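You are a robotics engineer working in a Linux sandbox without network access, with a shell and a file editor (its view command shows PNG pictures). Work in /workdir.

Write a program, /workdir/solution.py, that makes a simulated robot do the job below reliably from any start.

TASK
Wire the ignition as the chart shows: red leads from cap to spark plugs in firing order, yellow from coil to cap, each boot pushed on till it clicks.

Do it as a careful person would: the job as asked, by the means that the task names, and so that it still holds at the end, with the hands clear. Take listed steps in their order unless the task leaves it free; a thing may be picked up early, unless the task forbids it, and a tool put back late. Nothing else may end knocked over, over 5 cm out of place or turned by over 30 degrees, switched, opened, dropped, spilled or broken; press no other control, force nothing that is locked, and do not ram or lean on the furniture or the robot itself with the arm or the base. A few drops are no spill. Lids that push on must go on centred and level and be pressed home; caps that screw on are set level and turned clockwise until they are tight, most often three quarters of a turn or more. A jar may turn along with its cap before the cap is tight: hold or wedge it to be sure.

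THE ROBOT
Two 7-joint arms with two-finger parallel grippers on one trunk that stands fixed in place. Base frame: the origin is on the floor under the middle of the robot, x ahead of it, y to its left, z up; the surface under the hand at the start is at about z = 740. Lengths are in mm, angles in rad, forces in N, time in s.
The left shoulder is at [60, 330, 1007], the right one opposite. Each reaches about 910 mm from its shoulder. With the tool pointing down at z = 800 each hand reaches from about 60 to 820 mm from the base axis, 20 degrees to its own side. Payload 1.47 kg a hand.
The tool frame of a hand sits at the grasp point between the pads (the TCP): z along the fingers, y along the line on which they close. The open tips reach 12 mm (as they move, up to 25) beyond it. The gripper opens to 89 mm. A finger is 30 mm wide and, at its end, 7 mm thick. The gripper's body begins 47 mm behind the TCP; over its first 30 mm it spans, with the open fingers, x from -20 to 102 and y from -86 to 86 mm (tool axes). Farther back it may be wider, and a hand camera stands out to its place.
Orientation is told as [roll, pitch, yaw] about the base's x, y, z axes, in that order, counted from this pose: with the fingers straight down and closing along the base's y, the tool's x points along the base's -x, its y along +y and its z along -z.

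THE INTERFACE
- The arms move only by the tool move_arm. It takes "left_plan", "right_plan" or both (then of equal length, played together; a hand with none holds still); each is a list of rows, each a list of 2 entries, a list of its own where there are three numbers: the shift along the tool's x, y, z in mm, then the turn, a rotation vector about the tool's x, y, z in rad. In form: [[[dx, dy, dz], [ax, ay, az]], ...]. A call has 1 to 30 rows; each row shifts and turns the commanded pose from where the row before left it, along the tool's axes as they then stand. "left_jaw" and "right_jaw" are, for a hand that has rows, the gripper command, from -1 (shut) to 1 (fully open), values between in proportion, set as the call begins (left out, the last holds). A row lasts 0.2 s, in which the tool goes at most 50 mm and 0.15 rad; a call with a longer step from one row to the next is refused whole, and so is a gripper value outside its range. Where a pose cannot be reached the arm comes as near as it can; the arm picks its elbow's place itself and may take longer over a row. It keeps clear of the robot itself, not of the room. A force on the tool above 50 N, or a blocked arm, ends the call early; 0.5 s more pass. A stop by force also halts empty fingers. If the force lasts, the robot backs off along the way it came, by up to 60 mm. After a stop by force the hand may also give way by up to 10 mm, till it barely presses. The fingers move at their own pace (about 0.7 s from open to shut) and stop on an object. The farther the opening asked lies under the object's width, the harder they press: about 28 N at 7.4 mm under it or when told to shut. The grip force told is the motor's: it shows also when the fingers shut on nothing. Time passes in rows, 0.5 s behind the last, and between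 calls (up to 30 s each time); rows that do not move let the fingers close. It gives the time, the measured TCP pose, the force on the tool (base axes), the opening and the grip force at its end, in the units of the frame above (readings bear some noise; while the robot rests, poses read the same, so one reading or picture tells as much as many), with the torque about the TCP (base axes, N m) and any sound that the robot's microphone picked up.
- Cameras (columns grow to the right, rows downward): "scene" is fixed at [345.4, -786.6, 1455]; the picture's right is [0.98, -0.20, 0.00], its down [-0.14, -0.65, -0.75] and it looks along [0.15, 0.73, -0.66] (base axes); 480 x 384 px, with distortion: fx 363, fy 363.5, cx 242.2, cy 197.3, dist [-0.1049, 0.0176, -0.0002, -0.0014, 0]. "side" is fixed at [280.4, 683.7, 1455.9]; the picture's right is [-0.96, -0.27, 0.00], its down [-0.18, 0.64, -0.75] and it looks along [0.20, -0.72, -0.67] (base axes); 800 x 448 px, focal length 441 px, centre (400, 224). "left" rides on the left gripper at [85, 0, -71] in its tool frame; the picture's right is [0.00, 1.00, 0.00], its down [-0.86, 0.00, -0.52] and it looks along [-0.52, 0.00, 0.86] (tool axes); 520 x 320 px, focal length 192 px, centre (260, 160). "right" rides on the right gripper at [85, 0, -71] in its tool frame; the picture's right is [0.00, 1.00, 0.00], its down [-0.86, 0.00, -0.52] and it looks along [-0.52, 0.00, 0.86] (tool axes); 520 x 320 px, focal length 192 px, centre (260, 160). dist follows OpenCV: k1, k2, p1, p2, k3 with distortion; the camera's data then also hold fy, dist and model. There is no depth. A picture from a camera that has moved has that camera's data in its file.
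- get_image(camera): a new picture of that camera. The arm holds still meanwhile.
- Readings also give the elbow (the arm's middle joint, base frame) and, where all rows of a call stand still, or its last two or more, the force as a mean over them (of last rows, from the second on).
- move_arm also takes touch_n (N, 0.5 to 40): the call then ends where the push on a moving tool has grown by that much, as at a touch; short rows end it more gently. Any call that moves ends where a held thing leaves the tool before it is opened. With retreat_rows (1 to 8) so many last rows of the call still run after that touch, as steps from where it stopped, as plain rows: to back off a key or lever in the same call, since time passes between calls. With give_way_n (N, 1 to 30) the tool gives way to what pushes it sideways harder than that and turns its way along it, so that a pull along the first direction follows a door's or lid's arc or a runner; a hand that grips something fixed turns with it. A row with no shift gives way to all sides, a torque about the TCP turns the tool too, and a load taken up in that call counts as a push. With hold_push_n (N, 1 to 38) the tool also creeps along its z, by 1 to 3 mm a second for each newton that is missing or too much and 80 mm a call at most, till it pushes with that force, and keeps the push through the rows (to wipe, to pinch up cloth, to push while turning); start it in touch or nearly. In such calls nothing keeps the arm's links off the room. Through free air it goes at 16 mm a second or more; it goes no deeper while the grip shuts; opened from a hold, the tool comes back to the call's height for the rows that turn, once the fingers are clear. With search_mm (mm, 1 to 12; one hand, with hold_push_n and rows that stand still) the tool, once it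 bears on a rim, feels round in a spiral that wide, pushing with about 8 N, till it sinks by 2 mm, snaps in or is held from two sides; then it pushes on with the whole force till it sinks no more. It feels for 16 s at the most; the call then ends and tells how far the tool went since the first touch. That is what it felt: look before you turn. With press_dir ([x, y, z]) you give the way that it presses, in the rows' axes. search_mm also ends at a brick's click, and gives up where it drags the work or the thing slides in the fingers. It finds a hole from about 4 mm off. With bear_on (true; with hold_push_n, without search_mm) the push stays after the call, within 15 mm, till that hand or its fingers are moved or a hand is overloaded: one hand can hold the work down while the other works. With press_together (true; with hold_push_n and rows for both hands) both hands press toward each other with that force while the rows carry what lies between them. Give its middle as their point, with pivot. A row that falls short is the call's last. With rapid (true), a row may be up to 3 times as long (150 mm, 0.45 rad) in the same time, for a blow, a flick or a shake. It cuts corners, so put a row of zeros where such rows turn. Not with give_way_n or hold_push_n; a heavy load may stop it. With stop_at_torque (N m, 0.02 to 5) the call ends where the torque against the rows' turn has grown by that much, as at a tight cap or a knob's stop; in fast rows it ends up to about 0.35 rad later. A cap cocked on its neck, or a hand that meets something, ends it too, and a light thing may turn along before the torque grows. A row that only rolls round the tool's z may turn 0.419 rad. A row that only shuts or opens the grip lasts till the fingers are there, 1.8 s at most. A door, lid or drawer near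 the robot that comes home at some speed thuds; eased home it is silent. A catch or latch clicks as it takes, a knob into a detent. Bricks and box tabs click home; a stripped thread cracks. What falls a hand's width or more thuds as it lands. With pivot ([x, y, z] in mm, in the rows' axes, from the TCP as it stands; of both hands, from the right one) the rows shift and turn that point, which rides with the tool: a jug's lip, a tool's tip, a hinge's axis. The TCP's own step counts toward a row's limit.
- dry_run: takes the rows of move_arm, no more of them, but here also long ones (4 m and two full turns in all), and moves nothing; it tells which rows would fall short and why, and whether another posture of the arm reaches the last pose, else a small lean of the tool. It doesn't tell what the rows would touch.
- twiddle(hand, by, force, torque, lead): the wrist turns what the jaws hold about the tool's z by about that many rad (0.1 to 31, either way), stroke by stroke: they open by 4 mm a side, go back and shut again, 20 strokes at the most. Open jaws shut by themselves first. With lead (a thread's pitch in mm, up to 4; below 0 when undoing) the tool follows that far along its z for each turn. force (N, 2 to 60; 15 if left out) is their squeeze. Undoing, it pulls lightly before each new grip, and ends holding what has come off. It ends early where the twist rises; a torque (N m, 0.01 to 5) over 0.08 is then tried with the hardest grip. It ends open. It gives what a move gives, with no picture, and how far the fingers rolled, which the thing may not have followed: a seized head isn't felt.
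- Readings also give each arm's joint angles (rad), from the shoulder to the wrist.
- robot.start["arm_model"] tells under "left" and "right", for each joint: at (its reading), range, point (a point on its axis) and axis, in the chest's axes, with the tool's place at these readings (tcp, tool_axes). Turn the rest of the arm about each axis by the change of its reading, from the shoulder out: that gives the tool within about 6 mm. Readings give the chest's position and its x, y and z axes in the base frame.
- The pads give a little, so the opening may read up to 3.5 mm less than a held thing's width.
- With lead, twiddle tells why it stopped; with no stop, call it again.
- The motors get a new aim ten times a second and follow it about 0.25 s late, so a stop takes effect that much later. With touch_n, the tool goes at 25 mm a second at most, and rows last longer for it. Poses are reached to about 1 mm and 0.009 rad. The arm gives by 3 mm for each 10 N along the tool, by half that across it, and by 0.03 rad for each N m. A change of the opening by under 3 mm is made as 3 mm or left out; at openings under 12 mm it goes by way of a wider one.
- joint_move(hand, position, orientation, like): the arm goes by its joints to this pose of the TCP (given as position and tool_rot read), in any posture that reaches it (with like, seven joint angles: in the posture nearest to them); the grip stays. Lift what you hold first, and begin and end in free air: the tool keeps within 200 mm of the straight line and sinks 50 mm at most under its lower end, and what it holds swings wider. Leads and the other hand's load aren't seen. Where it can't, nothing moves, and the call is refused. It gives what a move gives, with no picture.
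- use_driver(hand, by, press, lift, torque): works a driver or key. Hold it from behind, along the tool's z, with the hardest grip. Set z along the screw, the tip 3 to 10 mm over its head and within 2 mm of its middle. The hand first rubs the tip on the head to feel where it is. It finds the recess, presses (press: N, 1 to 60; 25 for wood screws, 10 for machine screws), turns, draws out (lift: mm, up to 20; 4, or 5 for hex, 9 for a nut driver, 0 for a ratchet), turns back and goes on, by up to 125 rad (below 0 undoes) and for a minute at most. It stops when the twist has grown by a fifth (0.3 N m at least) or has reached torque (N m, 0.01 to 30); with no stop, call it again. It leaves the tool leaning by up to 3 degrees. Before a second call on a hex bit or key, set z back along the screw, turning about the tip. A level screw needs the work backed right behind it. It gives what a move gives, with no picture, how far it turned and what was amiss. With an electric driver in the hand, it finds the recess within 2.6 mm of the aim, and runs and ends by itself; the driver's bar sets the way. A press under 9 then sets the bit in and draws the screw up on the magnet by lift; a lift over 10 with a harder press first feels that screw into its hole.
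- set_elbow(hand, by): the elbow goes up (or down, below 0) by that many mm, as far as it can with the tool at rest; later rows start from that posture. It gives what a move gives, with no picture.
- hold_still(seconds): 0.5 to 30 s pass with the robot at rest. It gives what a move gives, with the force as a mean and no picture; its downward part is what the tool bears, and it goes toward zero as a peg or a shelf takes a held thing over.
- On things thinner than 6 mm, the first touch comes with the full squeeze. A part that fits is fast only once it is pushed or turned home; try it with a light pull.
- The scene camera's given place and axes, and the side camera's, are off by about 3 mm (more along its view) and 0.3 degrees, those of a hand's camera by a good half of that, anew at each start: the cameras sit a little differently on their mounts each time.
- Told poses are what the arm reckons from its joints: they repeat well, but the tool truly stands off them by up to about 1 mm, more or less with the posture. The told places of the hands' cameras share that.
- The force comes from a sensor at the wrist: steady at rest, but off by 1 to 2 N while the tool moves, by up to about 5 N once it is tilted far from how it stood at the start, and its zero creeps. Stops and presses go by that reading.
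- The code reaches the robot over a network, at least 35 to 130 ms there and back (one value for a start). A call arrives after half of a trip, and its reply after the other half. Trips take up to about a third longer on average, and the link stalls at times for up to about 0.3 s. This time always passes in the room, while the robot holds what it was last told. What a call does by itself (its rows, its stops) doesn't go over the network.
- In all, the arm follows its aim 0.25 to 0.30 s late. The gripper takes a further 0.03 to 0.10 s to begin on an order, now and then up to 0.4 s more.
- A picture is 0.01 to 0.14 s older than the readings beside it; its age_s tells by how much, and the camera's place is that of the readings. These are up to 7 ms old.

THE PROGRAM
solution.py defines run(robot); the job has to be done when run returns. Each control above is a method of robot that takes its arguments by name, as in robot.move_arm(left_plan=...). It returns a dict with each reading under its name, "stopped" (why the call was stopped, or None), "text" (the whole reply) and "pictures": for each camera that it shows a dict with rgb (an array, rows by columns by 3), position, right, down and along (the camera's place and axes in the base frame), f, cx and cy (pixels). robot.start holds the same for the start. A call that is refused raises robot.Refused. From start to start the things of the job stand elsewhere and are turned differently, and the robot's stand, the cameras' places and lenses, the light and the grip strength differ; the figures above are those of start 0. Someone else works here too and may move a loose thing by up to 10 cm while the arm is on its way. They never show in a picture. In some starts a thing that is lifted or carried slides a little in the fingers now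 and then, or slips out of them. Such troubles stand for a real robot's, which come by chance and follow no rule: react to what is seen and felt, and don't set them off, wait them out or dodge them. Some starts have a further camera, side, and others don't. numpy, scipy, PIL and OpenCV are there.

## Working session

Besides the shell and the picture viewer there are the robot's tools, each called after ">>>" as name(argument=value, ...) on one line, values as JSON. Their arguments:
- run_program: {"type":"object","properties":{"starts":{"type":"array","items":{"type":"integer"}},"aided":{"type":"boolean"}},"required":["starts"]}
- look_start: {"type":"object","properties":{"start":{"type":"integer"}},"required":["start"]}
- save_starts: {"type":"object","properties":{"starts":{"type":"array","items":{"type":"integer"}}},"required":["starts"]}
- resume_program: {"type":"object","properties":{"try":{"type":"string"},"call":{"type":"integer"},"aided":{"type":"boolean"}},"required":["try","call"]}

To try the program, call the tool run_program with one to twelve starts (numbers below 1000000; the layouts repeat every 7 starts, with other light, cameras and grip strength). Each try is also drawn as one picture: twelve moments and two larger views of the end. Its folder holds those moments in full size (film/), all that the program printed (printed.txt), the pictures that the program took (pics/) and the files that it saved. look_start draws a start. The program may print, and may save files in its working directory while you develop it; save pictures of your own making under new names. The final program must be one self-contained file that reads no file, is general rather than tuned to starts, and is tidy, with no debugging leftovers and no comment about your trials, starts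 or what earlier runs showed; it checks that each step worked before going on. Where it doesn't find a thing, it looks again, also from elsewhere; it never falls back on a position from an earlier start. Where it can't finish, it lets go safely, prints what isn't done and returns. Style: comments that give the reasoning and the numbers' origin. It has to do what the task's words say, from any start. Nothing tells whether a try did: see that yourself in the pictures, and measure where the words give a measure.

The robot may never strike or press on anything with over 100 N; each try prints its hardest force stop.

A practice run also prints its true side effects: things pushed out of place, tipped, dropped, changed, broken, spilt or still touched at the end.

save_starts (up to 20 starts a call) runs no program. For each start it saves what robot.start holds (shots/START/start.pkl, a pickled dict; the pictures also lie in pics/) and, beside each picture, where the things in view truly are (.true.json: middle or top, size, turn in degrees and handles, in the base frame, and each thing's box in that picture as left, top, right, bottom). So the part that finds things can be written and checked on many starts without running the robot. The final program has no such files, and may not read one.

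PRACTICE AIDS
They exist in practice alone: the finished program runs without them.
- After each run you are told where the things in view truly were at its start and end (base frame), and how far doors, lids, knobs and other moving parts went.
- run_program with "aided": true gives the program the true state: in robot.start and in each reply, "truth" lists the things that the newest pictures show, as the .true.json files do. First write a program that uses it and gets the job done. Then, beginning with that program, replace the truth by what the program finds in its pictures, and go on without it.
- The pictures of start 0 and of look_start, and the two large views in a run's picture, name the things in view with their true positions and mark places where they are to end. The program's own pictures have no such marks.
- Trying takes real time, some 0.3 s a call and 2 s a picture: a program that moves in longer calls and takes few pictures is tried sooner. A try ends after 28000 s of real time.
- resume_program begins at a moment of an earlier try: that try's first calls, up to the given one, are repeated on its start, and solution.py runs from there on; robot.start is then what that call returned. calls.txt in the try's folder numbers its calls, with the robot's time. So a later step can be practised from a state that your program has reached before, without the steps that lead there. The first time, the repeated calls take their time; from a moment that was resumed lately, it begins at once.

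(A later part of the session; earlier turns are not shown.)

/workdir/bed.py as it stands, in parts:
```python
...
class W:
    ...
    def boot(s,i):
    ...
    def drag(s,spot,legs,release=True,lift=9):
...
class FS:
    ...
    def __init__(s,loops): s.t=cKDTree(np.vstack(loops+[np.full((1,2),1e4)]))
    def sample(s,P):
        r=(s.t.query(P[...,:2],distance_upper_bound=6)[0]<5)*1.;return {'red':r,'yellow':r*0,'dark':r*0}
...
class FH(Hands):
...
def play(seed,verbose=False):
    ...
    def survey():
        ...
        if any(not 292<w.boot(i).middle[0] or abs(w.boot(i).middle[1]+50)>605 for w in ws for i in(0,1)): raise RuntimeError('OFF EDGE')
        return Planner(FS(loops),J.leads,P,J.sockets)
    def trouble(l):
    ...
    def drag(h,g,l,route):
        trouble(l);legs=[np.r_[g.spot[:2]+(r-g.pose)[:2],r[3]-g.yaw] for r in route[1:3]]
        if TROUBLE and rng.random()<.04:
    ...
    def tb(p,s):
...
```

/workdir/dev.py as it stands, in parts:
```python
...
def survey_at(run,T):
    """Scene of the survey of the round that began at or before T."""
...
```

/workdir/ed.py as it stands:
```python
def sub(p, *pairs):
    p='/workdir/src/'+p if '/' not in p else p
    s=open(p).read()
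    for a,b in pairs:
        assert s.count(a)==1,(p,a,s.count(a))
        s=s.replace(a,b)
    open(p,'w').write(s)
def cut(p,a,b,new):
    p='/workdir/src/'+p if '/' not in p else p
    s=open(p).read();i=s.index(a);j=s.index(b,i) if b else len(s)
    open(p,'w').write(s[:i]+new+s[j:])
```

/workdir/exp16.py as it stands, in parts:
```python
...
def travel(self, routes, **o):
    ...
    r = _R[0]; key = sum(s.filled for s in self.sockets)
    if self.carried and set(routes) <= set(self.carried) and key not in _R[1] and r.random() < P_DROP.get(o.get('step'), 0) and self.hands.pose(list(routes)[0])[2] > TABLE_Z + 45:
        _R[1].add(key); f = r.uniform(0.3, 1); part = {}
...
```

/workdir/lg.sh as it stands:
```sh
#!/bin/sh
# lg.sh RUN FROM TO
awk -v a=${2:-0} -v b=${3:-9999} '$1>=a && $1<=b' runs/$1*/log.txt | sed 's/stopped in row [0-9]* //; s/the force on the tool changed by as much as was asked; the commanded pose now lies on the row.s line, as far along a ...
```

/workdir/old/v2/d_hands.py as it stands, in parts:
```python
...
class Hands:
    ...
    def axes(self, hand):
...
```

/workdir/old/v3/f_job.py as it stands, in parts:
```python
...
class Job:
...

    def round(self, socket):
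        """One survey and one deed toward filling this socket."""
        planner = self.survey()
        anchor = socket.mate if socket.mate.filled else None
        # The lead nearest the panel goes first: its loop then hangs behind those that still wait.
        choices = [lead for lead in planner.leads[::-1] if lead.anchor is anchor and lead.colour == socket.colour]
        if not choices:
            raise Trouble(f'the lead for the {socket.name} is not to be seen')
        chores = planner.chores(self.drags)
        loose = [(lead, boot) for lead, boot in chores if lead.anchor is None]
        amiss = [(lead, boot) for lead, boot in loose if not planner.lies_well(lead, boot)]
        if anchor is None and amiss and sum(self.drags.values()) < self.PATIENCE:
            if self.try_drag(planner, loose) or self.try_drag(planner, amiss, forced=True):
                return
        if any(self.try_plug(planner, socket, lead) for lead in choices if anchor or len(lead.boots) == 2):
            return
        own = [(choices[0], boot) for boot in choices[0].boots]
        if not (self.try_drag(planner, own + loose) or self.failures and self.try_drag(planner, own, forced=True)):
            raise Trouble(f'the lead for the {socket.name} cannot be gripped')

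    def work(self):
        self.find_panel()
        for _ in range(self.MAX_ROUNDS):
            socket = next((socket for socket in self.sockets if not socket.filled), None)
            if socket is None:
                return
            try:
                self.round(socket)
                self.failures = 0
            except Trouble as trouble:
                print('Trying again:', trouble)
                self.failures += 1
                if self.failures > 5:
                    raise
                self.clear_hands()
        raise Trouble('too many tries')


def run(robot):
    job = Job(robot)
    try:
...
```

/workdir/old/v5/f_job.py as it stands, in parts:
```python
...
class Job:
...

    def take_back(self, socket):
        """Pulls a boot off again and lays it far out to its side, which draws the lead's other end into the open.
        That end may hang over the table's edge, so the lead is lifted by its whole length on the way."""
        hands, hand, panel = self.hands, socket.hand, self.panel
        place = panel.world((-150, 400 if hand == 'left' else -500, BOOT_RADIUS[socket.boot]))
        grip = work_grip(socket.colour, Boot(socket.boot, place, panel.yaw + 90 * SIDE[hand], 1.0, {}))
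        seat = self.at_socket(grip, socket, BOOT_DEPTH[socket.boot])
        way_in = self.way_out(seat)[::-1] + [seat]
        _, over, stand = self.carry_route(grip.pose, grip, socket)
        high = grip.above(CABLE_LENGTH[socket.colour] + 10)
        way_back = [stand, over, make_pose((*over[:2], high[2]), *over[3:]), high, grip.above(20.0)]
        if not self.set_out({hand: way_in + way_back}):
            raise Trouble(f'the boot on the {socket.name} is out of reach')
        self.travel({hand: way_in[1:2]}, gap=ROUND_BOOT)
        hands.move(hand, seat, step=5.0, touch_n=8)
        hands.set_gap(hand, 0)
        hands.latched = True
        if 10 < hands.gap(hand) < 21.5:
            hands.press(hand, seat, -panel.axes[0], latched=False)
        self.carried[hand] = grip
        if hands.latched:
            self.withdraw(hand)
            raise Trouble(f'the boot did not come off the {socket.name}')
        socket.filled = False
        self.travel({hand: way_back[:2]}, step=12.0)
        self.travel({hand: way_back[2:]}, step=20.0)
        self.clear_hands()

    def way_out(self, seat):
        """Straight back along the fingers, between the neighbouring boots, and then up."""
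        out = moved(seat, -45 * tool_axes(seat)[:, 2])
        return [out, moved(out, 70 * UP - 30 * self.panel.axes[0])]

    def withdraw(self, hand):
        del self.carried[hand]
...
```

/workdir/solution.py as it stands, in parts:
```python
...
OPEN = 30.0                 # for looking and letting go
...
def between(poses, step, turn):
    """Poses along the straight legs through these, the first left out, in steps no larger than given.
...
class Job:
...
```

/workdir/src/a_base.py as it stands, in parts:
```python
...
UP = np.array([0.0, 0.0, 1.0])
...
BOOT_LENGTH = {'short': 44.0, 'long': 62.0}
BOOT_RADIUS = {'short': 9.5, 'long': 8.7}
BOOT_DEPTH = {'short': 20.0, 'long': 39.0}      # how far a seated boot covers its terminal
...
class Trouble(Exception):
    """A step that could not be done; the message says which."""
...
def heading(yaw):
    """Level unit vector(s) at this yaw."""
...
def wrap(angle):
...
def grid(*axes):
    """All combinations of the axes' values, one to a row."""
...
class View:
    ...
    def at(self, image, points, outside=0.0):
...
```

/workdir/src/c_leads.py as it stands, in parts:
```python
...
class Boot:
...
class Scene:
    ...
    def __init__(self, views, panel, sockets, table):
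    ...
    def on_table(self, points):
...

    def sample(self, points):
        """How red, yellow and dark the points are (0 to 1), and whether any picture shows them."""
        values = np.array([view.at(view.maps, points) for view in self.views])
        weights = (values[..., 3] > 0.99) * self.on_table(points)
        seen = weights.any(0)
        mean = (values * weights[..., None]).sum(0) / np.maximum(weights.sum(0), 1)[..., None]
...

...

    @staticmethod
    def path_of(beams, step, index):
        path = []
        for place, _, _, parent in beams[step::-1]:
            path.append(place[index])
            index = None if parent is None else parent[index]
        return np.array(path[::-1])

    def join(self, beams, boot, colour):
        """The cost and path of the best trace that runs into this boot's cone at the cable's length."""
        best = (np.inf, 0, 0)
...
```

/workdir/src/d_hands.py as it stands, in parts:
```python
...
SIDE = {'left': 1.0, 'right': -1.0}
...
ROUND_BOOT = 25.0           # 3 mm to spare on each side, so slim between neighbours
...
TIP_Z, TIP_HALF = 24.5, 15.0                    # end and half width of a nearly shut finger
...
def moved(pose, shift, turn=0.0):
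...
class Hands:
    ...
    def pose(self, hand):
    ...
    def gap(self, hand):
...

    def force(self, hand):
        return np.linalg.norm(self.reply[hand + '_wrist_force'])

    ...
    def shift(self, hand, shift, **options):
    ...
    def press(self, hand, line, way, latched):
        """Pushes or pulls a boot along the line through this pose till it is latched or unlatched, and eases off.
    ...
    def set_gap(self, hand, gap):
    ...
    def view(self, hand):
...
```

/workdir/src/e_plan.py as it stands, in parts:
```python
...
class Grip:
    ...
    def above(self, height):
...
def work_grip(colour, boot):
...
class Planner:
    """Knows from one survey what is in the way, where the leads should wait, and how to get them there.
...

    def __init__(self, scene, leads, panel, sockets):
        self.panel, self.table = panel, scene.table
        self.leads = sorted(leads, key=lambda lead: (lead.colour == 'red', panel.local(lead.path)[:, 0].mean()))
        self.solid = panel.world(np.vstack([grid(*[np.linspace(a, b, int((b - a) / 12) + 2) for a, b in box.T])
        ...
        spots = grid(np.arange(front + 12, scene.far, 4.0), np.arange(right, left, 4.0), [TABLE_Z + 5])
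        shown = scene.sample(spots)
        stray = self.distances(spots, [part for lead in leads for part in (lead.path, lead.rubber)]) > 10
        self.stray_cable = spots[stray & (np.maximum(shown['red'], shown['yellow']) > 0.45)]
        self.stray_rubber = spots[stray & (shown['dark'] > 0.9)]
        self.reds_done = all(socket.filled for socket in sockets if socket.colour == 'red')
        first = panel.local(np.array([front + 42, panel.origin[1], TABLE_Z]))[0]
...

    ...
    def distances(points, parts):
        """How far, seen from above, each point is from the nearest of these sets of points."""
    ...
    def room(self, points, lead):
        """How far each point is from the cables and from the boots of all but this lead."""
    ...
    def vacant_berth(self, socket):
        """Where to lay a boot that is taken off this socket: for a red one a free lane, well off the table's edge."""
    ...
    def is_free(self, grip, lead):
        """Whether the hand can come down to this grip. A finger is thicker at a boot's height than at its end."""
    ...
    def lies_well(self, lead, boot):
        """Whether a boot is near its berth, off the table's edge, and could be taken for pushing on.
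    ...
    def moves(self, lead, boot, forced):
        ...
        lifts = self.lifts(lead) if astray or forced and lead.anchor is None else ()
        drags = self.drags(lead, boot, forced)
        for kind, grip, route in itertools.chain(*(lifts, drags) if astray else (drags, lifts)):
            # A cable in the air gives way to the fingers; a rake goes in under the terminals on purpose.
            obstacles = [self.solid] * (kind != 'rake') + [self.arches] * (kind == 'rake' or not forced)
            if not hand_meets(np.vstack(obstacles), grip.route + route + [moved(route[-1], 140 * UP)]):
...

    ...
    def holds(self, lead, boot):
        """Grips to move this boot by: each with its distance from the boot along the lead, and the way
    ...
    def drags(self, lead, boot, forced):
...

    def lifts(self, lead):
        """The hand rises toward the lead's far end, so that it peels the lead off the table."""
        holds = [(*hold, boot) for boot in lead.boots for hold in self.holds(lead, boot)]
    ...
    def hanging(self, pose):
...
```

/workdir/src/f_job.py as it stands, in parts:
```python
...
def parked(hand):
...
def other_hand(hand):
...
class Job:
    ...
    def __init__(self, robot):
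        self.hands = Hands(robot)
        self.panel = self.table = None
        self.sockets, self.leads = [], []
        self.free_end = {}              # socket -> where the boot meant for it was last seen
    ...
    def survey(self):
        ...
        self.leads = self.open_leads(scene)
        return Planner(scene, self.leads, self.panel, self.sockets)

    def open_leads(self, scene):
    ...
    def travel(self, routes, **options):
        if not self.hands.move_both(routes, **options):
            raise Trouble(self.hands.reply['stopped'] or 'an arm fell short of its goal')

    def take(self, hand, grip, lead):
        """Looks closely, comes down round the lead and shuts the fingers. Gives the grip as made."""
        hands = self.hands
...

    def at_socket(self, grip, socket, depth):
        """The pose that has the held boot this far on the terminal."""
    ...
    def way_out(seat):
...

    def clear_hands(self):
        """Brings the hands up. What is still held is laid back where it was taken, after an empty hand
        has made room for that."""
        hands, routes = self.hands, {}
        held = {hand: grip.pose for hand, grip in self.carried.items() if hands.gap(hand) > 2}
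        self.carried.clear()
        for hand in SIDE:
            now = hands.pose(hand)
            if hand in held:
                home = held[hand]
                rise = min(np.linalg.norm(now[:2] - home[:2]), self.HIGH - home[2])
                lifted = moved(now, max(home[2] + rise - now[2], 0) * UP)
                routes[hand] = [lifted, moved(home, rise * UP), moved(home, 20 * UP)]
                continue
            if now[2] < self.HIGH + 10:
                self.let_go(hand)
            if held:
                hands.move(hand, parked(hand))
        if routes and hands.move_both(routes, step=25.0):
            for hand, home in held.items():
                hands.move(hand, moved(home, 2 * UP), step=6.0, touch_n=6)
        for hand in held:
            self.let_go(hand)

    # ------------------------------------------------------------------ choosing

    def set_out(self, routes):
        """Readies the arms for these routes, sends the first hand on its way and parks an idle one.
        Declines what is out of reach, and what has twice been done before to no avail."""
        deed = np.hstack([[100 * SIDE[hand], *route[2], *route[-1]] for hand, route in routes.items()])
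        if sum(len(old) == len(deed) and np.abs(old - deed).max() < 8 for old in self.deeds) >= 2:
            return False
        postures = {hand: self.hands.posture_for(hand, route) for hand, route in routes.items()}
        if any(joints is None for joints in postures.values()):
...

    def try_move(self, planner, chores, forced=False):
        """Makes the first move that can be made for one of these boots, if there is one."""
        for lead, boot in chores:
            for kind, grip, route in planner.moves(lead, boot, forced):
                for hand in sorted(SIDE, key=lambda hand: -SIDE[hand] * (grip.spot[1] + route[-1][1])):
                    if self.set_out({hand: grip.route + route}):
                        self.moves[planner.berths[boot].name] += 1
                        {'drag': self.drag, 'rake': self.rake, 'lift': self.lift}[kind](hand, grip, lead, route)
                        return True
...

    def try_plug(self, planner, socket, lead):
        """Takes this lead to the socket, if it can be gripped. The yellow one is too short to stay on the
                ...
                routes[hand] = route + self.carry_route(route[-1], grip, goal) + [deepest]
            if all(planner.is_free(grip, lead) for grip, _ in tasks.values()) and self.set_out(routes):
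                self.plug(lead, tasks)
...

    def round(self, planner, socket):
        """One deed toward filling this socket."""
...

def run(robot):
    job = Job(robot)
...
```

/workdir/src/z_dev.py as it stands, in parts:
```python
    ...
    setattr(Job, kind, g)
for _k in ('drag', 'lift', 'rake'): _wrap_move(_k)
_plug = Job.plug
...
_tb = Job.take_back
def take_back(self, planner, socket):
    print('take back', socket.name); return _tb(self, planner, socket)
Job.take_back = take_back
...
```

View /workdir/v/a.png

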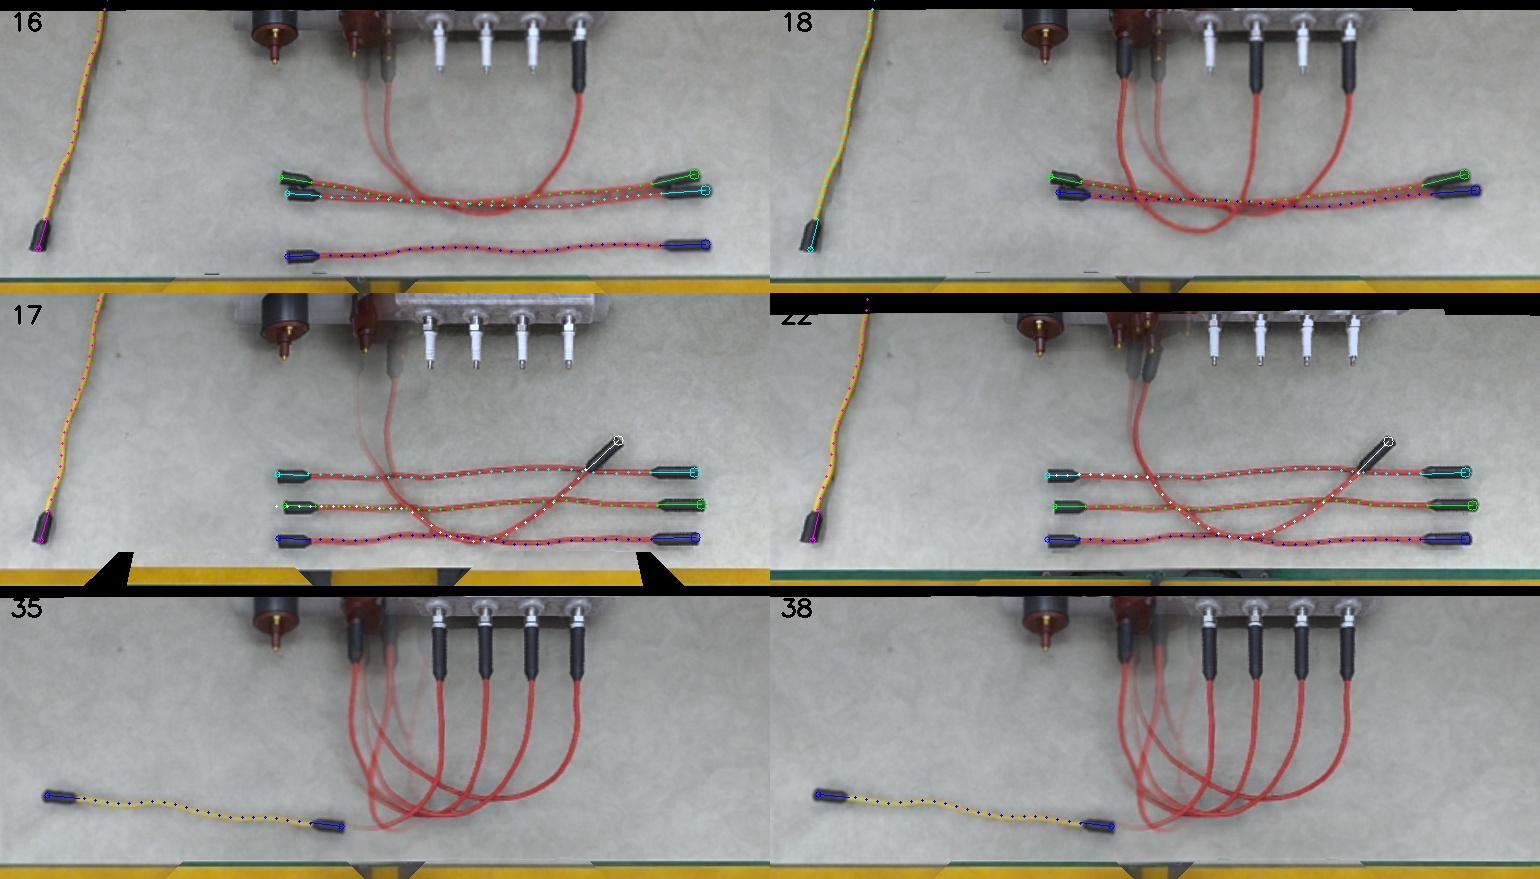

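```bash
cd /workdir && python3 - <<'E'
from ed import *
sub('c_leads.py',
('''    def sample(self, points):
        """How red, yellow and dark the points are (0 to 1), and whether any picture shows them."""
        values = np.array([view.at(view.maps, points) for view in self.views])
        weights = (values[..., 3] > 0.99) * self.on_table(points)
''','''    def sample(self, points, nearest=False):
        """How red, yellow and dark the points are (0 to 1), and whether any picture shows them.
        For raised things the nearest picture alone is better: it shows them least displaced."""
        values = np.array([view.at(view.maps, points) for view in self.views])
        weights = (values[..., 3] > 0.99) & self.on_table(points)
        if nearest:
            ranges = np.where(weights, [np.linalg.norm(points - view.position, axis=-1) for view in self.views], np.inf)
            weights &= ranges == ranges.min(0)
'''))
sub('e_plan.py',
('''    def __init__(self, scene, leads, panel, sockets):
        self.panel, self.table = panel, scene.table
''','''    def __init__(self, scene, leads, panel, sockets, stuck):
        """Once the work is stuck, it leaves the finished loops to the fingers' touch, and allows nudges."""
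        self.panel, self.table, self.stuck = panel, scene.table, stuck
'''),
('''        shown = scene.sample(spots)
        stray = self.distances(spots, [part for lead in leads for part in (lead.path, lead.rubber)]) > 10
        self.stray_cable = spots[stray & (np.maximum(shown['red'], shown['yellow']) > 0.45)]
        self.stray_rubber = spots[stray & (shown['dark'] > 0.9)]
''','''        spots = spots[self.distances(spots, [part for lead in leads for part in (lead.path, lead.rubber)]) > 10]
        shown = scene.sample(spots, nearest=True)
        self.stray_cable = spots[(np.maximum(shown['red'], shown['yellow']) > 0.6) & (not stuck)]
        self.stray_rubber = spots[scene.sample(spots)['dark'] > 0.9]
'''),
('''        drags = self.drags(lead, boot, forced)
        for kind, grip, route in itertools.chain(*(lifts, drags) if astray else (drags, lifts)):
''','''        drags = self.drags(lead, boot, forced)
        nudges = self.nudges(boot) if forced and self.stuck else ()
        for kind, grip, route in itertools.chain(*(lifts, drags) if astray else (drags, lifts), nudges):
'''),
('''    def lifts(self, lead):
''','''    @staticmethod
    def nudges(boot):
        """Where boots lie too close for a finger between them, the shut fingers push one back by its mouth,
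        till the other sticks out by more than its length."""
        for turn in (0, 180):
            grip = Grip(boot.mouth + (TIP_HALF + 12) * heading(boot.yaw), wrap(boot.yaw + turn), 0.0, boot)
            yield 'nudge', grip, [moved(grip.pose, -80 * heading(boot.yaw))]

    def lifts(self, lead):
'''))
sub('f_job.py',
('''        self.panel = self.table = None
''','''        self.panel = self.table = self.planner = None
'''),
('''        return Planner(scene, self.leads, self.panel, self.sockets)
''','''        stuck = self.failures >= 2 or max(self.moves.values(), default=0) >= 4
        self.planner = Planner(scene, self.leads, self.panel, self.sockets, stuck)
'''),
('''            raise Trouble(self.hands.reply['stopped'] or 'an arm fell short of its goal')
''','''            raise Trouble(self.hands.reply['stopped'] or 'an arm fell short of its goal')
        if not all(map(self.hands.holds, self.carried)):
            raise Trouble('a lead has slipped out of the fingers')
'''),
('''    def at_socket(self''','''    def nudge(self, hand, grip, lead, route):
        self.travel({hand: [grip.route[1], grip.above(24.0)]}, step=30.0, gap=0)
        self.hands.move(hand, grip.pose, *route, step=6.0, touch_n=6)
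        self.hands.shift(hand, 140 * UP)

    def at_socket(self'''),
("""{'drag': self.drag, 'rake': self.rake, 'lift': self.lift}[kind](hand, grip, lead, route)""",
 """getattr(self, kind)(hand, grip, lead, route)"""))
cut('f_job.py',"    def take_back(self","    @staticmethod\n    def way_out",'''    def take_back(self, socket):
        """Pulls a boot off again and lays its lead down anew. That brings the other end into the open,
        also from among the finished loops or from over the table's edge."""
        hands, berth, outward = self.hands, self.planner.vacant_berth(socket), -self.panel.axes[0]
        laid = Boot(socket.boot, berth.place + BOOT_RADIUS[socket.boot] * UP, wrap(berth.way + 180), 1.0, {})
        grip = work_grip(socket.colour, laid)
        seat = self.at_socket(grip, socket, BOOT_DEPTH[socket.boot])
        # The cable may pull the boot askew. So the fingers come down astride the cable and slide over the cone.
        astride = moved(seat, 0.6 * BOOT_LENGTH[socket.boot] * outward)
        way_in = [*self.way_out(astride)[::-1], astride, seat]
        way_up = self.carry_route(grip.pose, grip, socket)[:0:-1]
        way_up.append(self.planner.hanging(way_up[-1]))
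        layings = self.planner.boot_layings(grip, berth, socket.colour)
        for laying, hand in itertools.product(layings, (socket.hand, other_hand(socket.hand))):
            if self.set_out({hand: way_in + way_up + laying}):
                break
        else:
            raise Trouble(f'the boot on the {socket.name} is out of reach')
        self.travel({hand: way_in[1:2]}, gap=ROUND_BOOT)
        hands.move(hand, astride, seat, step=5.0, touch_n=8)
        hands.latched = True
        if np.linalg.norm((hands.pose(hand) - seat)[:3]) < 4:
            hands.set_gap(hand, 0)
            hands.press(hand, seat, outward, latched=False)
        self.carried[hand] = grip
        if hands.latched:
            self.withdraw(hand)
            raise Trouble(f'the boot did not come off the {socket.name}')
        socket.filled = False
        self.moves.clear()
        self.travel({hand: way_up[:1]}, step=12.0)
        self.lay_anew(hand, way_up[1:] + laying)

''')
cut('f_job.py',"    def clear_hands(self):","    # ------------------------------------------------------------------ choosing",'''    def clear_hands(self):
        """Brings the hands up. What is still held is laid down, after an empty hand has made room for that."""
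        hands, planner = self.hands, self.planner
        lost = [hand for hand in self.carried if not hands.holds(hand)]
        self.carried = {hand: grip for hand, grip in self.carried.items() if hand not in lost}
        for hand in SIDE:
            if hand not in self.carried and hands.pose(hand)[2] < self.HIGH + 10:
                self.let_go(hand)
            if hand not in self.carried and self.carried:
                hands.move(hand, parked(hand))
        if self.carried and lost:
            # The yellow lead's lost end may hang over the table's edge, and would draw the rest after it.
            (hand, grip), = self.carried.items()
            laying = next(planner.boot_layings(grip, planner.yellow_lane[hand == 'right'], 'yellow'))
            self.lay_anew(hand, [moved(hands.pose(hand), 60 * UP), planner.hanging(hands.pose(hand)), *laying])
        elif self.carried:
            self.lay_back()

    def lay_back(self):
        """Returns the carried boots to where they were taken."""
        hands, routes = self.hands, {}
        held, self.carried = self.carried, {}
        for hand, grip in held.items():
            now, home = hands.pose(hand), grip.pose
            rise = min(np.linalg.norm(now[:2] - home[:2]), self.HIGH - home[2])
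            routes[hand] = [moved(now, max(home[2] + rise - now[2], 0) * UP), moved(home, rise * UP), moved(home, 20 * UP)]
        if hands.move_both(routes, step=25.0):
            for hand, grip in held.items():
                hands.move(hand, moved(grip.pose, 2 * UP), step=6.0, touch_n=6)
        for hand in held:
            self.let_go(hand)

''')
sub('f_job.py',
("def try_move(self, planner, chores, forced=False):","def try_move(self, chores, forced=False):"),
("in planner.moves(lead, boot, forced)","in self.planner.moves(lead, boot, forced)"),
("self.moves[planner.berths[boot].name]","self.moves[self.planner.berths[boot].name]"),
("def try_plug(self, planner, socket, lead):","def try_plug(self, socket, lead):"),
("if all(planner.is_free(grip, lead)","if all(self.planner.is_free(grip, lead)"),
("            routes[hand] = [moved(now, max(home[2] + rise - now[2], 0) * UP), moved(home, rise * UP), moved(home, 20 * UP)]\n",
 "            lifted = moved(now, max(home[2] + rise - now[2], 0) * UP)\n            routes[hand] = [lifted, moved(home, rise * UP), moved(home, 20 * UP)]\n"))
cut('f_job.py',"    def round(self, planner","def run(robot):",'''    def round(self, socket):
        """One deed toward filling this socket."""
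        planner, anchor = self.planner, socket.mate if socket.mate.filled else None
        # The lead nearest the panel goes first: its loop then hangs behind those that still wait.
        choices = [lead for lead in planner.leads[::-1] if lead.anchor is anchor and lead.colour == socket.colour]
        chores, moves = planner.chores(self.moves), sum(self.moves.values())
        amiss = [chore for chore in chores if not planner.lies_well(*chore)]
        if anchor is None and amiss and moves < self.PATIENCE:
            if self.try_move(chores) or self.try_move(amiss, forced=True):
                return
        if any(self.try_plug(socket, lead) for lead in choices if anchor or len(lead.boots) == 2):
            return
        # A red lead's free end may be dragged to a better place; the yellow lead is too stiff to stay there.
        movable = anchor is None or socket.colour == 'red' and moves < 3
        own = [(lead, boot) for lead in choices for boot in lead.boots]
        if movable and self.try_move(own, forced=anchor is None):
            return
        # No boot is pulled off again before a second look.
        if anchor is None or not self.failures:
            raise Trouble(f'the lead for the {socket.name} ' + ('cannot be gripped' if own else 'is not to be seen'))
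        self.take_back(anchor)

    def work(self):
        self.find_panel()
        for _ in range(self.MAX_ROUNDS):
            try:
                if self.failures:
                    self.clear_hands()
                self.survey()
                socket = next((socket for socket in self.sockets if not socket.filled), None)
                if socket is None:
                    return
                self.round(socket)
                self.failures = 0
            except Trouble as trouble:
                self.failures += 1
                if self.failures > 7:
                    raise
                print('Trying again:', trouble)
        raise Trouble('too many tries')


''')
sub('d_hands.py',('''    def force(self, hand):''','''    def holds(self, hand):
        """Whether shut fingers have anything between them; the thinnest part, the cable, reads about 5 mm."""
        return self.gap(hand) > 2

    def force(self, hand):'''))
with open('src/e_plan.py','a') as f: f.write('''
    def boot_layings(self, grip, berth, colour):
        """The same for a lead that is held by a boot as for pushing on."""
        return self.layings(grip, (grip.boot.middle - grip.spot) @ heading(grip.yaw), grip.yaw + 180, berth, colour)
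''')
sub('z_dev.py',("for _k in ('drag', 'lift', 'rake')","for _k in ('drag', 'lift', 'rake', 'nudge')"),
("def take_back(self, planner, socket):","def take_back(self, socket):"),("return _tb(self, planner, socket)","return _tb(self, socket)"))
E
./mk.sh; awk 'length>120{print FILENAME":"FNR":"length":"$0}' src/[a-y]_*.py; sed -n 120,200p bed.py; cat dev.py | head -40; cat rs.sh
```

```text
1715 solution.py
        l.w.drag(g.spot,[goal,np.r_[s.tip[:2]-[7,0],t]],False,28);s.filled=True;l.w.seat[l.fr[l.boots.index(g.boot)]]=s
    def rake(h,g,l,route):
        c=g.spot-[13,0,0];w=min(ws,key=lambda w:np.linalg.norm(w.p-c[:2],axis=1).min());w.drag(c,[np.r_[c[:2]+(route[-1]-g.pose)[:2],0]],lift=0)
    J.rake=rake
    def put(w,i,place,way):
        N=len(w.p);d=heading(way+rng.normal(0,2))[:2];t=(np.arange(N)-i)*DS*(1 if i<N/2 else -1)
        w.p=place[:2]+t[:,None]*d+(3*(np.sin(t/45+(a:=rng.uniform(0,6)))-np.sin(a)))[:,None]*[d[1],-d[0]]
    def lift(h,g,l,route):
        trouble(l);i=int(np.argmin(np.linalg.norm(l.w.p-g.spot[:2],axis=1)));put(l.w,i,route[-1],float(yaw_of(route[-3][:3]-route[-1][:3]+16*np.sin(np.radians(route[-3][5]))*heading(route[-3][3]-90)*-1)))
    J.lift=lift
    def tb(p,s):
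        w=next(w for w in ws if s in w.seat);i=w.seat.index(s);w.seat=[None,None];s.filled=False;b=p.vacant_berth(s);log.append('take back');J.moves.clear()
        put(w,(2,len(w.p)-4)[i],b.place,b.way)
    J.take_back=tb
    J.survey,J.drag,J.plug,J.find_panel,J.clear_hands=survey,drag,plug,lambda:0,lambda:0;res='ok'
    try: J.work()
    except (Trouble,RuntimeError) as t: res=str(t)
    if verbose<0: builtins.print('\n'.join(x[:130] for x in log[verbose-4:]));return ims[verbose:],res
    if verbose: mont(ims[verbose-1:][:24],'v/a.png',3);builtins.print('\n'.join(log[verbose-1:][:30]))
    return seed,res,'/'.join(str(sum(x.startswith(k) for x in log)) for k in ('drag','lift','rake','take'))
if __name__=='__main__':
    if sys.argv[1]=='v': builtins.print(play(int(sys.argv[2]),int((sys.argv+[1])[3])))
    else:
        from multiprocessing import Pool
        R=Pool(2).map(play,eval(sys.argv[1]) if len(sys.argv)==2 else range(int(sys.argv[1]),int(sys.argv[2])),1)
        builtins.print('drag/lift/rake/back',*[r[2] for r in R]);builtins.print([r for r in R if r[1]!='ok'])
import glob,pickle,json,sys,time,os
exec(''.join(open(f).read() for f in sorted(glob.glob('/workdir/src/[a-y]_*.py'))))
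from mont import mont
np.set_printoptions(precision=1,suppress=True,linewidth=160)
def pk(k,n): return pickle.load(open(f'/workdir/runs/008_start{k}/{n}.pkl','rb'))
def png(f):
    p=json.load(open(f[:-4]+'.json'));p['rgb']=cv2.imread(f)[...,::-1].copy();return p
def show(view,s=3,crop=None):
    im=np.clip(view.rgb[...,::-1]*150,0,255).astype('u1');return cv2.resize(im,None,fx=s,fy=s,interpolation=cv2.INTER_CUBIC)
def dots(im,view,P,s=3,col=(0,255,0),r=2):
    u,v=view.project(np.asarray(P).reshape(-1,3))
    for a,b in zip(u,v): cv2.circle(im,(int(round((a+.5)*s-.5)),int(round((b+.5)*s-.5))),r,col,-1)
def setup(k):
    sh={h:camera_side_shift([pk(k,'p0_'+h),pk(k,'p1_'+h)]) for h in('left','right')}
    return sh
def draw(scene,leads,s=1.0):
    xs,ys=np.arange(680,270,-1/s),np.arange(600,-680,-1/s)
    P=grid(xs,ys,[TABLE_Z+6]).reshape(len(xs),len(ys),3);ims=[];w=[]
    for v in scene.views:
        ims.append(v.at(v.rgb,P));w.append((v.sees(P)*(0.02+(v.at(v.maps,P)[...,3]>.5))/np.linalg.norm(P-v.position,axis=-1)**12)[...,None])
    im=sum(a*b for a,b in zip(ims,w))/(sum(w)+1e-60);im=np.clip(im[...,::-1]*160,0,255).astype('u1').copy()
    im[~scene.sample(P)['seen']]//=2
    px=lambda p:(int((600-p[1])*s),int((680-p[0])*s))
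    C=[(255,0,0),(0,255,0),(255,255,0),(255,0,255),(255,255,255),(0,128,255),(0,0,0)]
    for i,l in enumerate(leads):
        c=C[i%7]
        for p in l.path[::2]: cv2.circle(im,px(p),1,c,-1)
        for b in l.boots:
            cv2.line(im,px(b.rear),px(b.mouth),c,1);cv2.circle(im,px(b.mouth),3,c,1)
            cv2.putText(im,b.kind[0].upper()+'%.2f'%b.fit,px(b.middle+[14,25,0]),0,.4,c)
        cv2.putText(im,'%s%.0f'%(l.colour[0],l.cost),px(l.path[len(l.path)//3]+[6,0,0]),0,.45,c)
    return im
import ast
def survey_at(run,T):
    """Scene of the survey of the round that began at or before T."""
    d=glob.glob(f'/workdir/runs/{run}*')[0]
    s=[x for x in [ast.literal_eval(l.split('STATE')[1].strip()) for l in open(d+'/state.txt')] if x['t']<=T][-1]
    calls=[l.split() for l in open(d+'/calls.txt')]
    files=[f for f in sorted(glob.glob(d+'/pics/*.png'),key=lambda f:int(os.path.basename(f).split('_')[0])) if '/000_' not in f]
    gi=[c for c in calls if c[3]=='get_image'][-len(files):]
#!/bin/bash
# rs.sh RUN TIME [extra.py]: build solution.py to resume at the round that began at or just before TIME
cd /workdir
python3 - "$@" <<'P'
import sys,glob,ast
d=glob.glob(f'runs/{sys.argv[1]}*')[0]; T=float(sys.argv[2])
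st=[ast.literal_eval(l.split('STATE')[1].strip()) for l in open(d+'/state.txt')]
s=[x for x in st if x['t']<=T+0.5][-1]
calls=[l.split() for l in open(d+'/calls.txt')]
n=[int(c[0]) for c in calls if float(c[1])<=s['t']+0.051][-1]
src=''.join(open(f).read() for f in sorted(glob.glob('src/[a-z]_*.py')))+'\nRESUME = '+repr(s)+'\n'
if len(sys.argv)>3: src+=open(sys.argv[3]).read()
open('solution.py','w').write(src); print(d,'call',n,s)
P
python3 -m py_compile solution.py
```

```bash
cd /workdir && sed -n 40,60p dev.py; python3 - <<'E'
from ed import *
sub('/workdir/bed.py',("return Planner(FS(loops),J.leads,P,J.sockets)","J.planner=Planner(FS(loops),J.leads,P,J.sockets,J.failures>=2 or max(J.moves.values(),default=0)>=4)"),
("def sample(s,P):","def sample(s,P,nearest=False):"),("def tb(p,s):","def tb(s):\n        p=J.planner"),
("trouble(l);legs=","log.append('drag');trouble(l);legs="),("trouble(l);i=int","log.append('lift');trouble(l);i=int"),("        c=g.spot-[13,0,0]","        log.append('rake');c=g.spot-[13,0,0]"),
("    J.rake=rake\n","    J.rake=rake\n    J.nudge=lambda h,g,l,r:(log.append('nudge'),l.w.drag(g.boot.middle,[np.r_[g.boot.middle[:2]-65*heading(g.boot.yaw)[:2],0]],lift=0))\n"))
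E
```

```text
    gi=[c for c in calls if c[3]=='get_image'][-len(files):]
    ns=[f for c,f in zip(gi,files) if float(c[1])>s['t']+.3][:2]
    P=Panel(*s['panel']);S=P.sockets()
    for a,f in zip(S,s['filled']): a.filled=f
    V=[View(png(n),s['shift'][h]) for n,h in zip(ns,SIDE)]
    return Scene(V,P,S,s['table']),P,S
```

```bash
cd /workdir && python3 - <<'E'
from dev import *
for T in (1112,1164,1184,1203):
    sc,P,S=survey_at('033_start5',T)
    L=[l for l in sc.find_leads({'red':0,'yellow':1}) if len(l.boots)==2]
    pl=Planner(sc,L,P,S,False); l=L[0]; b=min(l.boots,key=lambda b:b.middle[1]); g=work_grip('yellow',b)
    new=pl.room(g.footprint,l)[0].min()
    sp=grid(np.arange(302,700,4.),np.arange(-600,500,4.),[745.]); sp=sp[pl.distances(sp,[l.path,l.rubber])>10]; sh=sc.sample(sp)
    old=sp[np.maximum(sh['red'],sh['yellow'])>.45]; d=pl.distances(g.footprint,[old])
    k=np.argmin(pl.distances(old,[g.footprint]))
    print(T,b.middle,'room before %.1f now %.1f'%(d.min(),new),'blocking spot',old[k],[round(float(v.at(v.maps,old[k][None])[0,0]),2) for v in sc.views],'free now',pl.is_free(g,l))
E
(TR=1 timeout 560 python3 bed.py 0 10 2>&1 | tail -3 | cut -c1-250)
```

```text
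1112 [346.2  81.4 749.5] room before 0.6 now 56.4 blocking spot [366.  88. 745.] [0.0, 0.99] free now True
1164 [346.2  81.4 749.5] room before 0.6 now 56.4 blocking spot [366.  88. 745.] [0.0, 0.99] free now True
1184 [343.1  88.1 749.5] room before 1.1 now 61.6 blocking spot [362.  84. 745.] [0.0, 0.97] free now True
1203 [346.2  81.2 749.5] room before 0.8 now 54.8 blocking spot [366.  88. 745.] [0.0, 0.96] free now True
drag/lift/rake/back 2/5/0/0 7/5/0/0 6/4/0/0 5/4/1/0 6/5/0/0 3/3/0/0 6/3/0/0 9/6/0/0 6/5/0/0 6/5/0/0
[]
```

```bash
cd /workdir && ./rs.sh 033_start1 662
```

```text
runs/033_start1 call 321 {'t': 661.6, 'panel': [559.64, 24.8, 0.36, 740.0, 22.2], 'table': [290.0, -646.0, 534.0], 'shift': {'left': -1.97, 'right': 0.28}, 'filled': [True, True, True, True, False, False, False, False, False, False], 'yaw': {'left': 0, 'right': 0}, 'free': {1: [489.0, -415.0, 749.0], 0: [489.0, -415.0, 749.0], 3: [324.0, -347.0, 749.0], 2: [324.0, -347.0, 749.0]}}
```

>>> resume_program(try="033_start1", call=321, aided=true)

```text
start 1: the program ran to its end; ended at 1087 s after 230 calls; force stops 0; side effects: none; picture: runs/034_start1/film.png
truly, at the start (base frame, mm): red plug lead middle [321.0, 43.0, 745.0]; short boot middle [320.0, 303.0, 750.0], turned 180.0 degrees; long boot middle [322.0, -226.0, 749.0], turned 0.0 degrees; red plug lead middle [388.0, -134.0, 745.0]; short boot middle [379.0, 126.0, 750.0], turned -178.0 degrees; long boot middle [397.0, -403.0, 749.0], turned 2.0 degrees; red plug lead middle [547.0, 92.0, 745.0]; short boot middle [527.0, 352.0, 750.0], turned -178.0 degrees; long boot middle [560.0, -176.0, 749.0], turned -3.0 degrees; red plug lead middle [542.0, 34.0, 747.0]; short boot middle [629.0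, 278.0, 750.0], turned 157.0 degrees; long boot middle [486.0, -229.0, 749.0], turned -8.0 degrees; yellow coil lead middle [522.0, 15.0, 748.0]; short boot middle [502.0, 199.0, 750.0], turned -174.0 degrees; short boot middle [539.0, -169.0, 750.0], turned -1.0 degrees
truly, at the end (base frame, mm): red plug lead middle [435.0, -41.0, 773.0]; short boot middle [569.0, 60.0, 809.0], turned 33.0 degrees; long boot middle [559.0, -146.0, 802.0], turned -93.0 degrees; red plug lead middle [433.0, -7.0, 800.0]; short boot middle [570.0, 40.0, 859.0], turned -139.0 degrees; long boot middle [558.0, -90.0, 802.0], turned -91.0 degrees; red plug lead middle [443.0, -122.0, 767.0]; long boot middle [558.0, -258.0, 802.0], turned 92.0 degrees; red plug lead middle [436.0, -102.0, 789.0]; short boot middle [570.0, -11.0, 838.0], turned 96.0 degrees; long boot middle [558.0, -202.0, 802.0], turned 89.0 degrees; yellow coil lead middle [465.0, 90.0, 806.0]; short boot middle [564.0, 155.0, 802.0], turned -88.0 degrees; short boot middle [556.0, 26.0, 823.0], turned -107.0 degrees; friction plate middle [406.0, -879.0, 757.0], turned -67.0 degrees
Trying again: the lead for the cap tower for plug 3 cannot be gripped
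Trying again: the lead for the cap tower for plug 3 cannot be gripped
```

```bash
cd /workdir && ./lg.sh 034_start1 660 900 150 | grep -v "held\|joint_move\|sunk\|snap" | head -30
cat > exp21.py <<'E'

# stress test: the yellow lead is dropped by either hand, and the first red one at the plug
_travel2 = Job.travel; _Y = [0]
def travel(self, routes, **o):
    r = np.random.default_rng(int(self.hands.reply['time_s'] * 1000))
    if len(self.carried) == 2 and _Y[0] < 2 and set(routes) <= set(self.carried) and (o.get('step') == 25.0 and r.random() < .5 or o.get('step') == 12.0 and len(routes) == 1 and r.random() < .7):
        _Y[0] += 1; f = r.uniform(0.3, 1); part = {}
        for h, route in routes.items():
            path = between([self.hands.pose(h), *route], 10, 4); part[h] = path[:max(int(f * len(path)), 1)][::-3][::-1]
        _travel2(self, part, **o); h = str(r.choice(list(self.carried)))
        print('   DROP', h, self.hands.pose(h)); builtins.print('DROP yellow at', round(self.hands.reply['time_s']), h, self.hands.pose(h).round())
        self.hands.set_gap(h, OPEN); self.hands.set_gap(h, 0)
        raise Trouble('dropped on purpose')
    return _travel2(self, routes, **o)
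Job.travel = travel
E
sed -i 's/if self.carried and set(routes)/if key < 8 and self.carried and set(routes)/' exp16.py
cat src/[a-z]_*.py exp16.py exp21.py > solution.py && python3 -c "import solution" && echo built
```

```text
 665 SURVEY 1 r0 S(409,113,84) L(412,-419,-86) | r0 S(428,124,79) L(428,-404,-76) | y2 S(352,478,165)
 665 Trying again: the lead for the cap tower for plug 3 cannot be gripped
 668 SURVEY 2 r-7 S(409,112,83) L(411,-418,-87) | r-7 S(429,123,82) L(427,-403,-76) | y1 S(353,477,165)
 668 Trying again: the lead for the cap tower for plug 3 cannot be gripped
 672 SURVEY 3 r-8 S(428,123,79) L(429,-404,-77) | r-7 S(409,113,84) L(411,-419,-87) | y2 S(352,475,167)
 677 nudge left red by short  [414. 161.] 84 0.0 [405.  82. 766.  84.]
 688 SURVEY 4 r-8 S(429,112,79) L(422,-416,-77) | r1 S(402,47,86) L(413,-488,-85) | y2 S(352,477,165)
 688       no reach left [429. 116. 766.  79.   0.   0.] [423. 128. 768.  90.   0.   0.] 0.03
 693 lift right red by short  [429. 116.] 79 0.0 [423. 128. 768.  90.]
 744 SURVEY 5 r-7 S(419,124,87) L(417,-408,-84) | r-7 S(400,48,86) L(411,-489,-86) | y1 S(353,477,164)
 749 lift right red by long  [ 411. -493.] -86 0.0 [ 381. -420.  768.  -90.]
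 795    touch right [ 378.6 -420.   780.4  -89.8   -0.2    0.1] goal [ 380.7 -420.3  768.   -89.6    0.     0. ] [0.1, -0.3, 1.6]
 801 SURVEY 6 r-7 S(409,134,86) L(403,-397,-87) | r1 L(369,-420,-90) S(360,113,94) | y2 S(351,476,164)
 806 drag right red by long  [ 369. -424.] -90 0.0 [ 381. -424.  768.  -90.]
 813    touch right [ 381.9 -424.4  780.2  -90.    -0.4   -0.2] goal [ 380.7 -423.7  768.   -89.6    0.     0. ] [-0.5, -0.5, 3.1]
 820 SURVEY 7 r-7 L(400,-398,-87) S(406,133,87) | r-7 L(375,-423,-89) S(347,109,95) | y2 S(353,477,163)
 826 drag right red by None  [ 396. -335.] 96 0.0 [ 426. -353.  766.   90.]
 840 SURVEY 8 r-7 S(347,109,94) L(376,-423,-88) | r1 S(394,115,90) L(423,-416,-85) | y2 S(352,476,166)
 845 plug [('left', 'cap tower for plug 3', [394.0, 115.0, 750.0], 90)]
 872 SURVEY 9 r-7 S(347,109,94) L(376,-423,-88) | r1 L(419,-411,-74) | y2 S(352,476,164)
 878 plug [('right', 'plug 3', [419.0, -411.0, 749.0], -74)]
built
```

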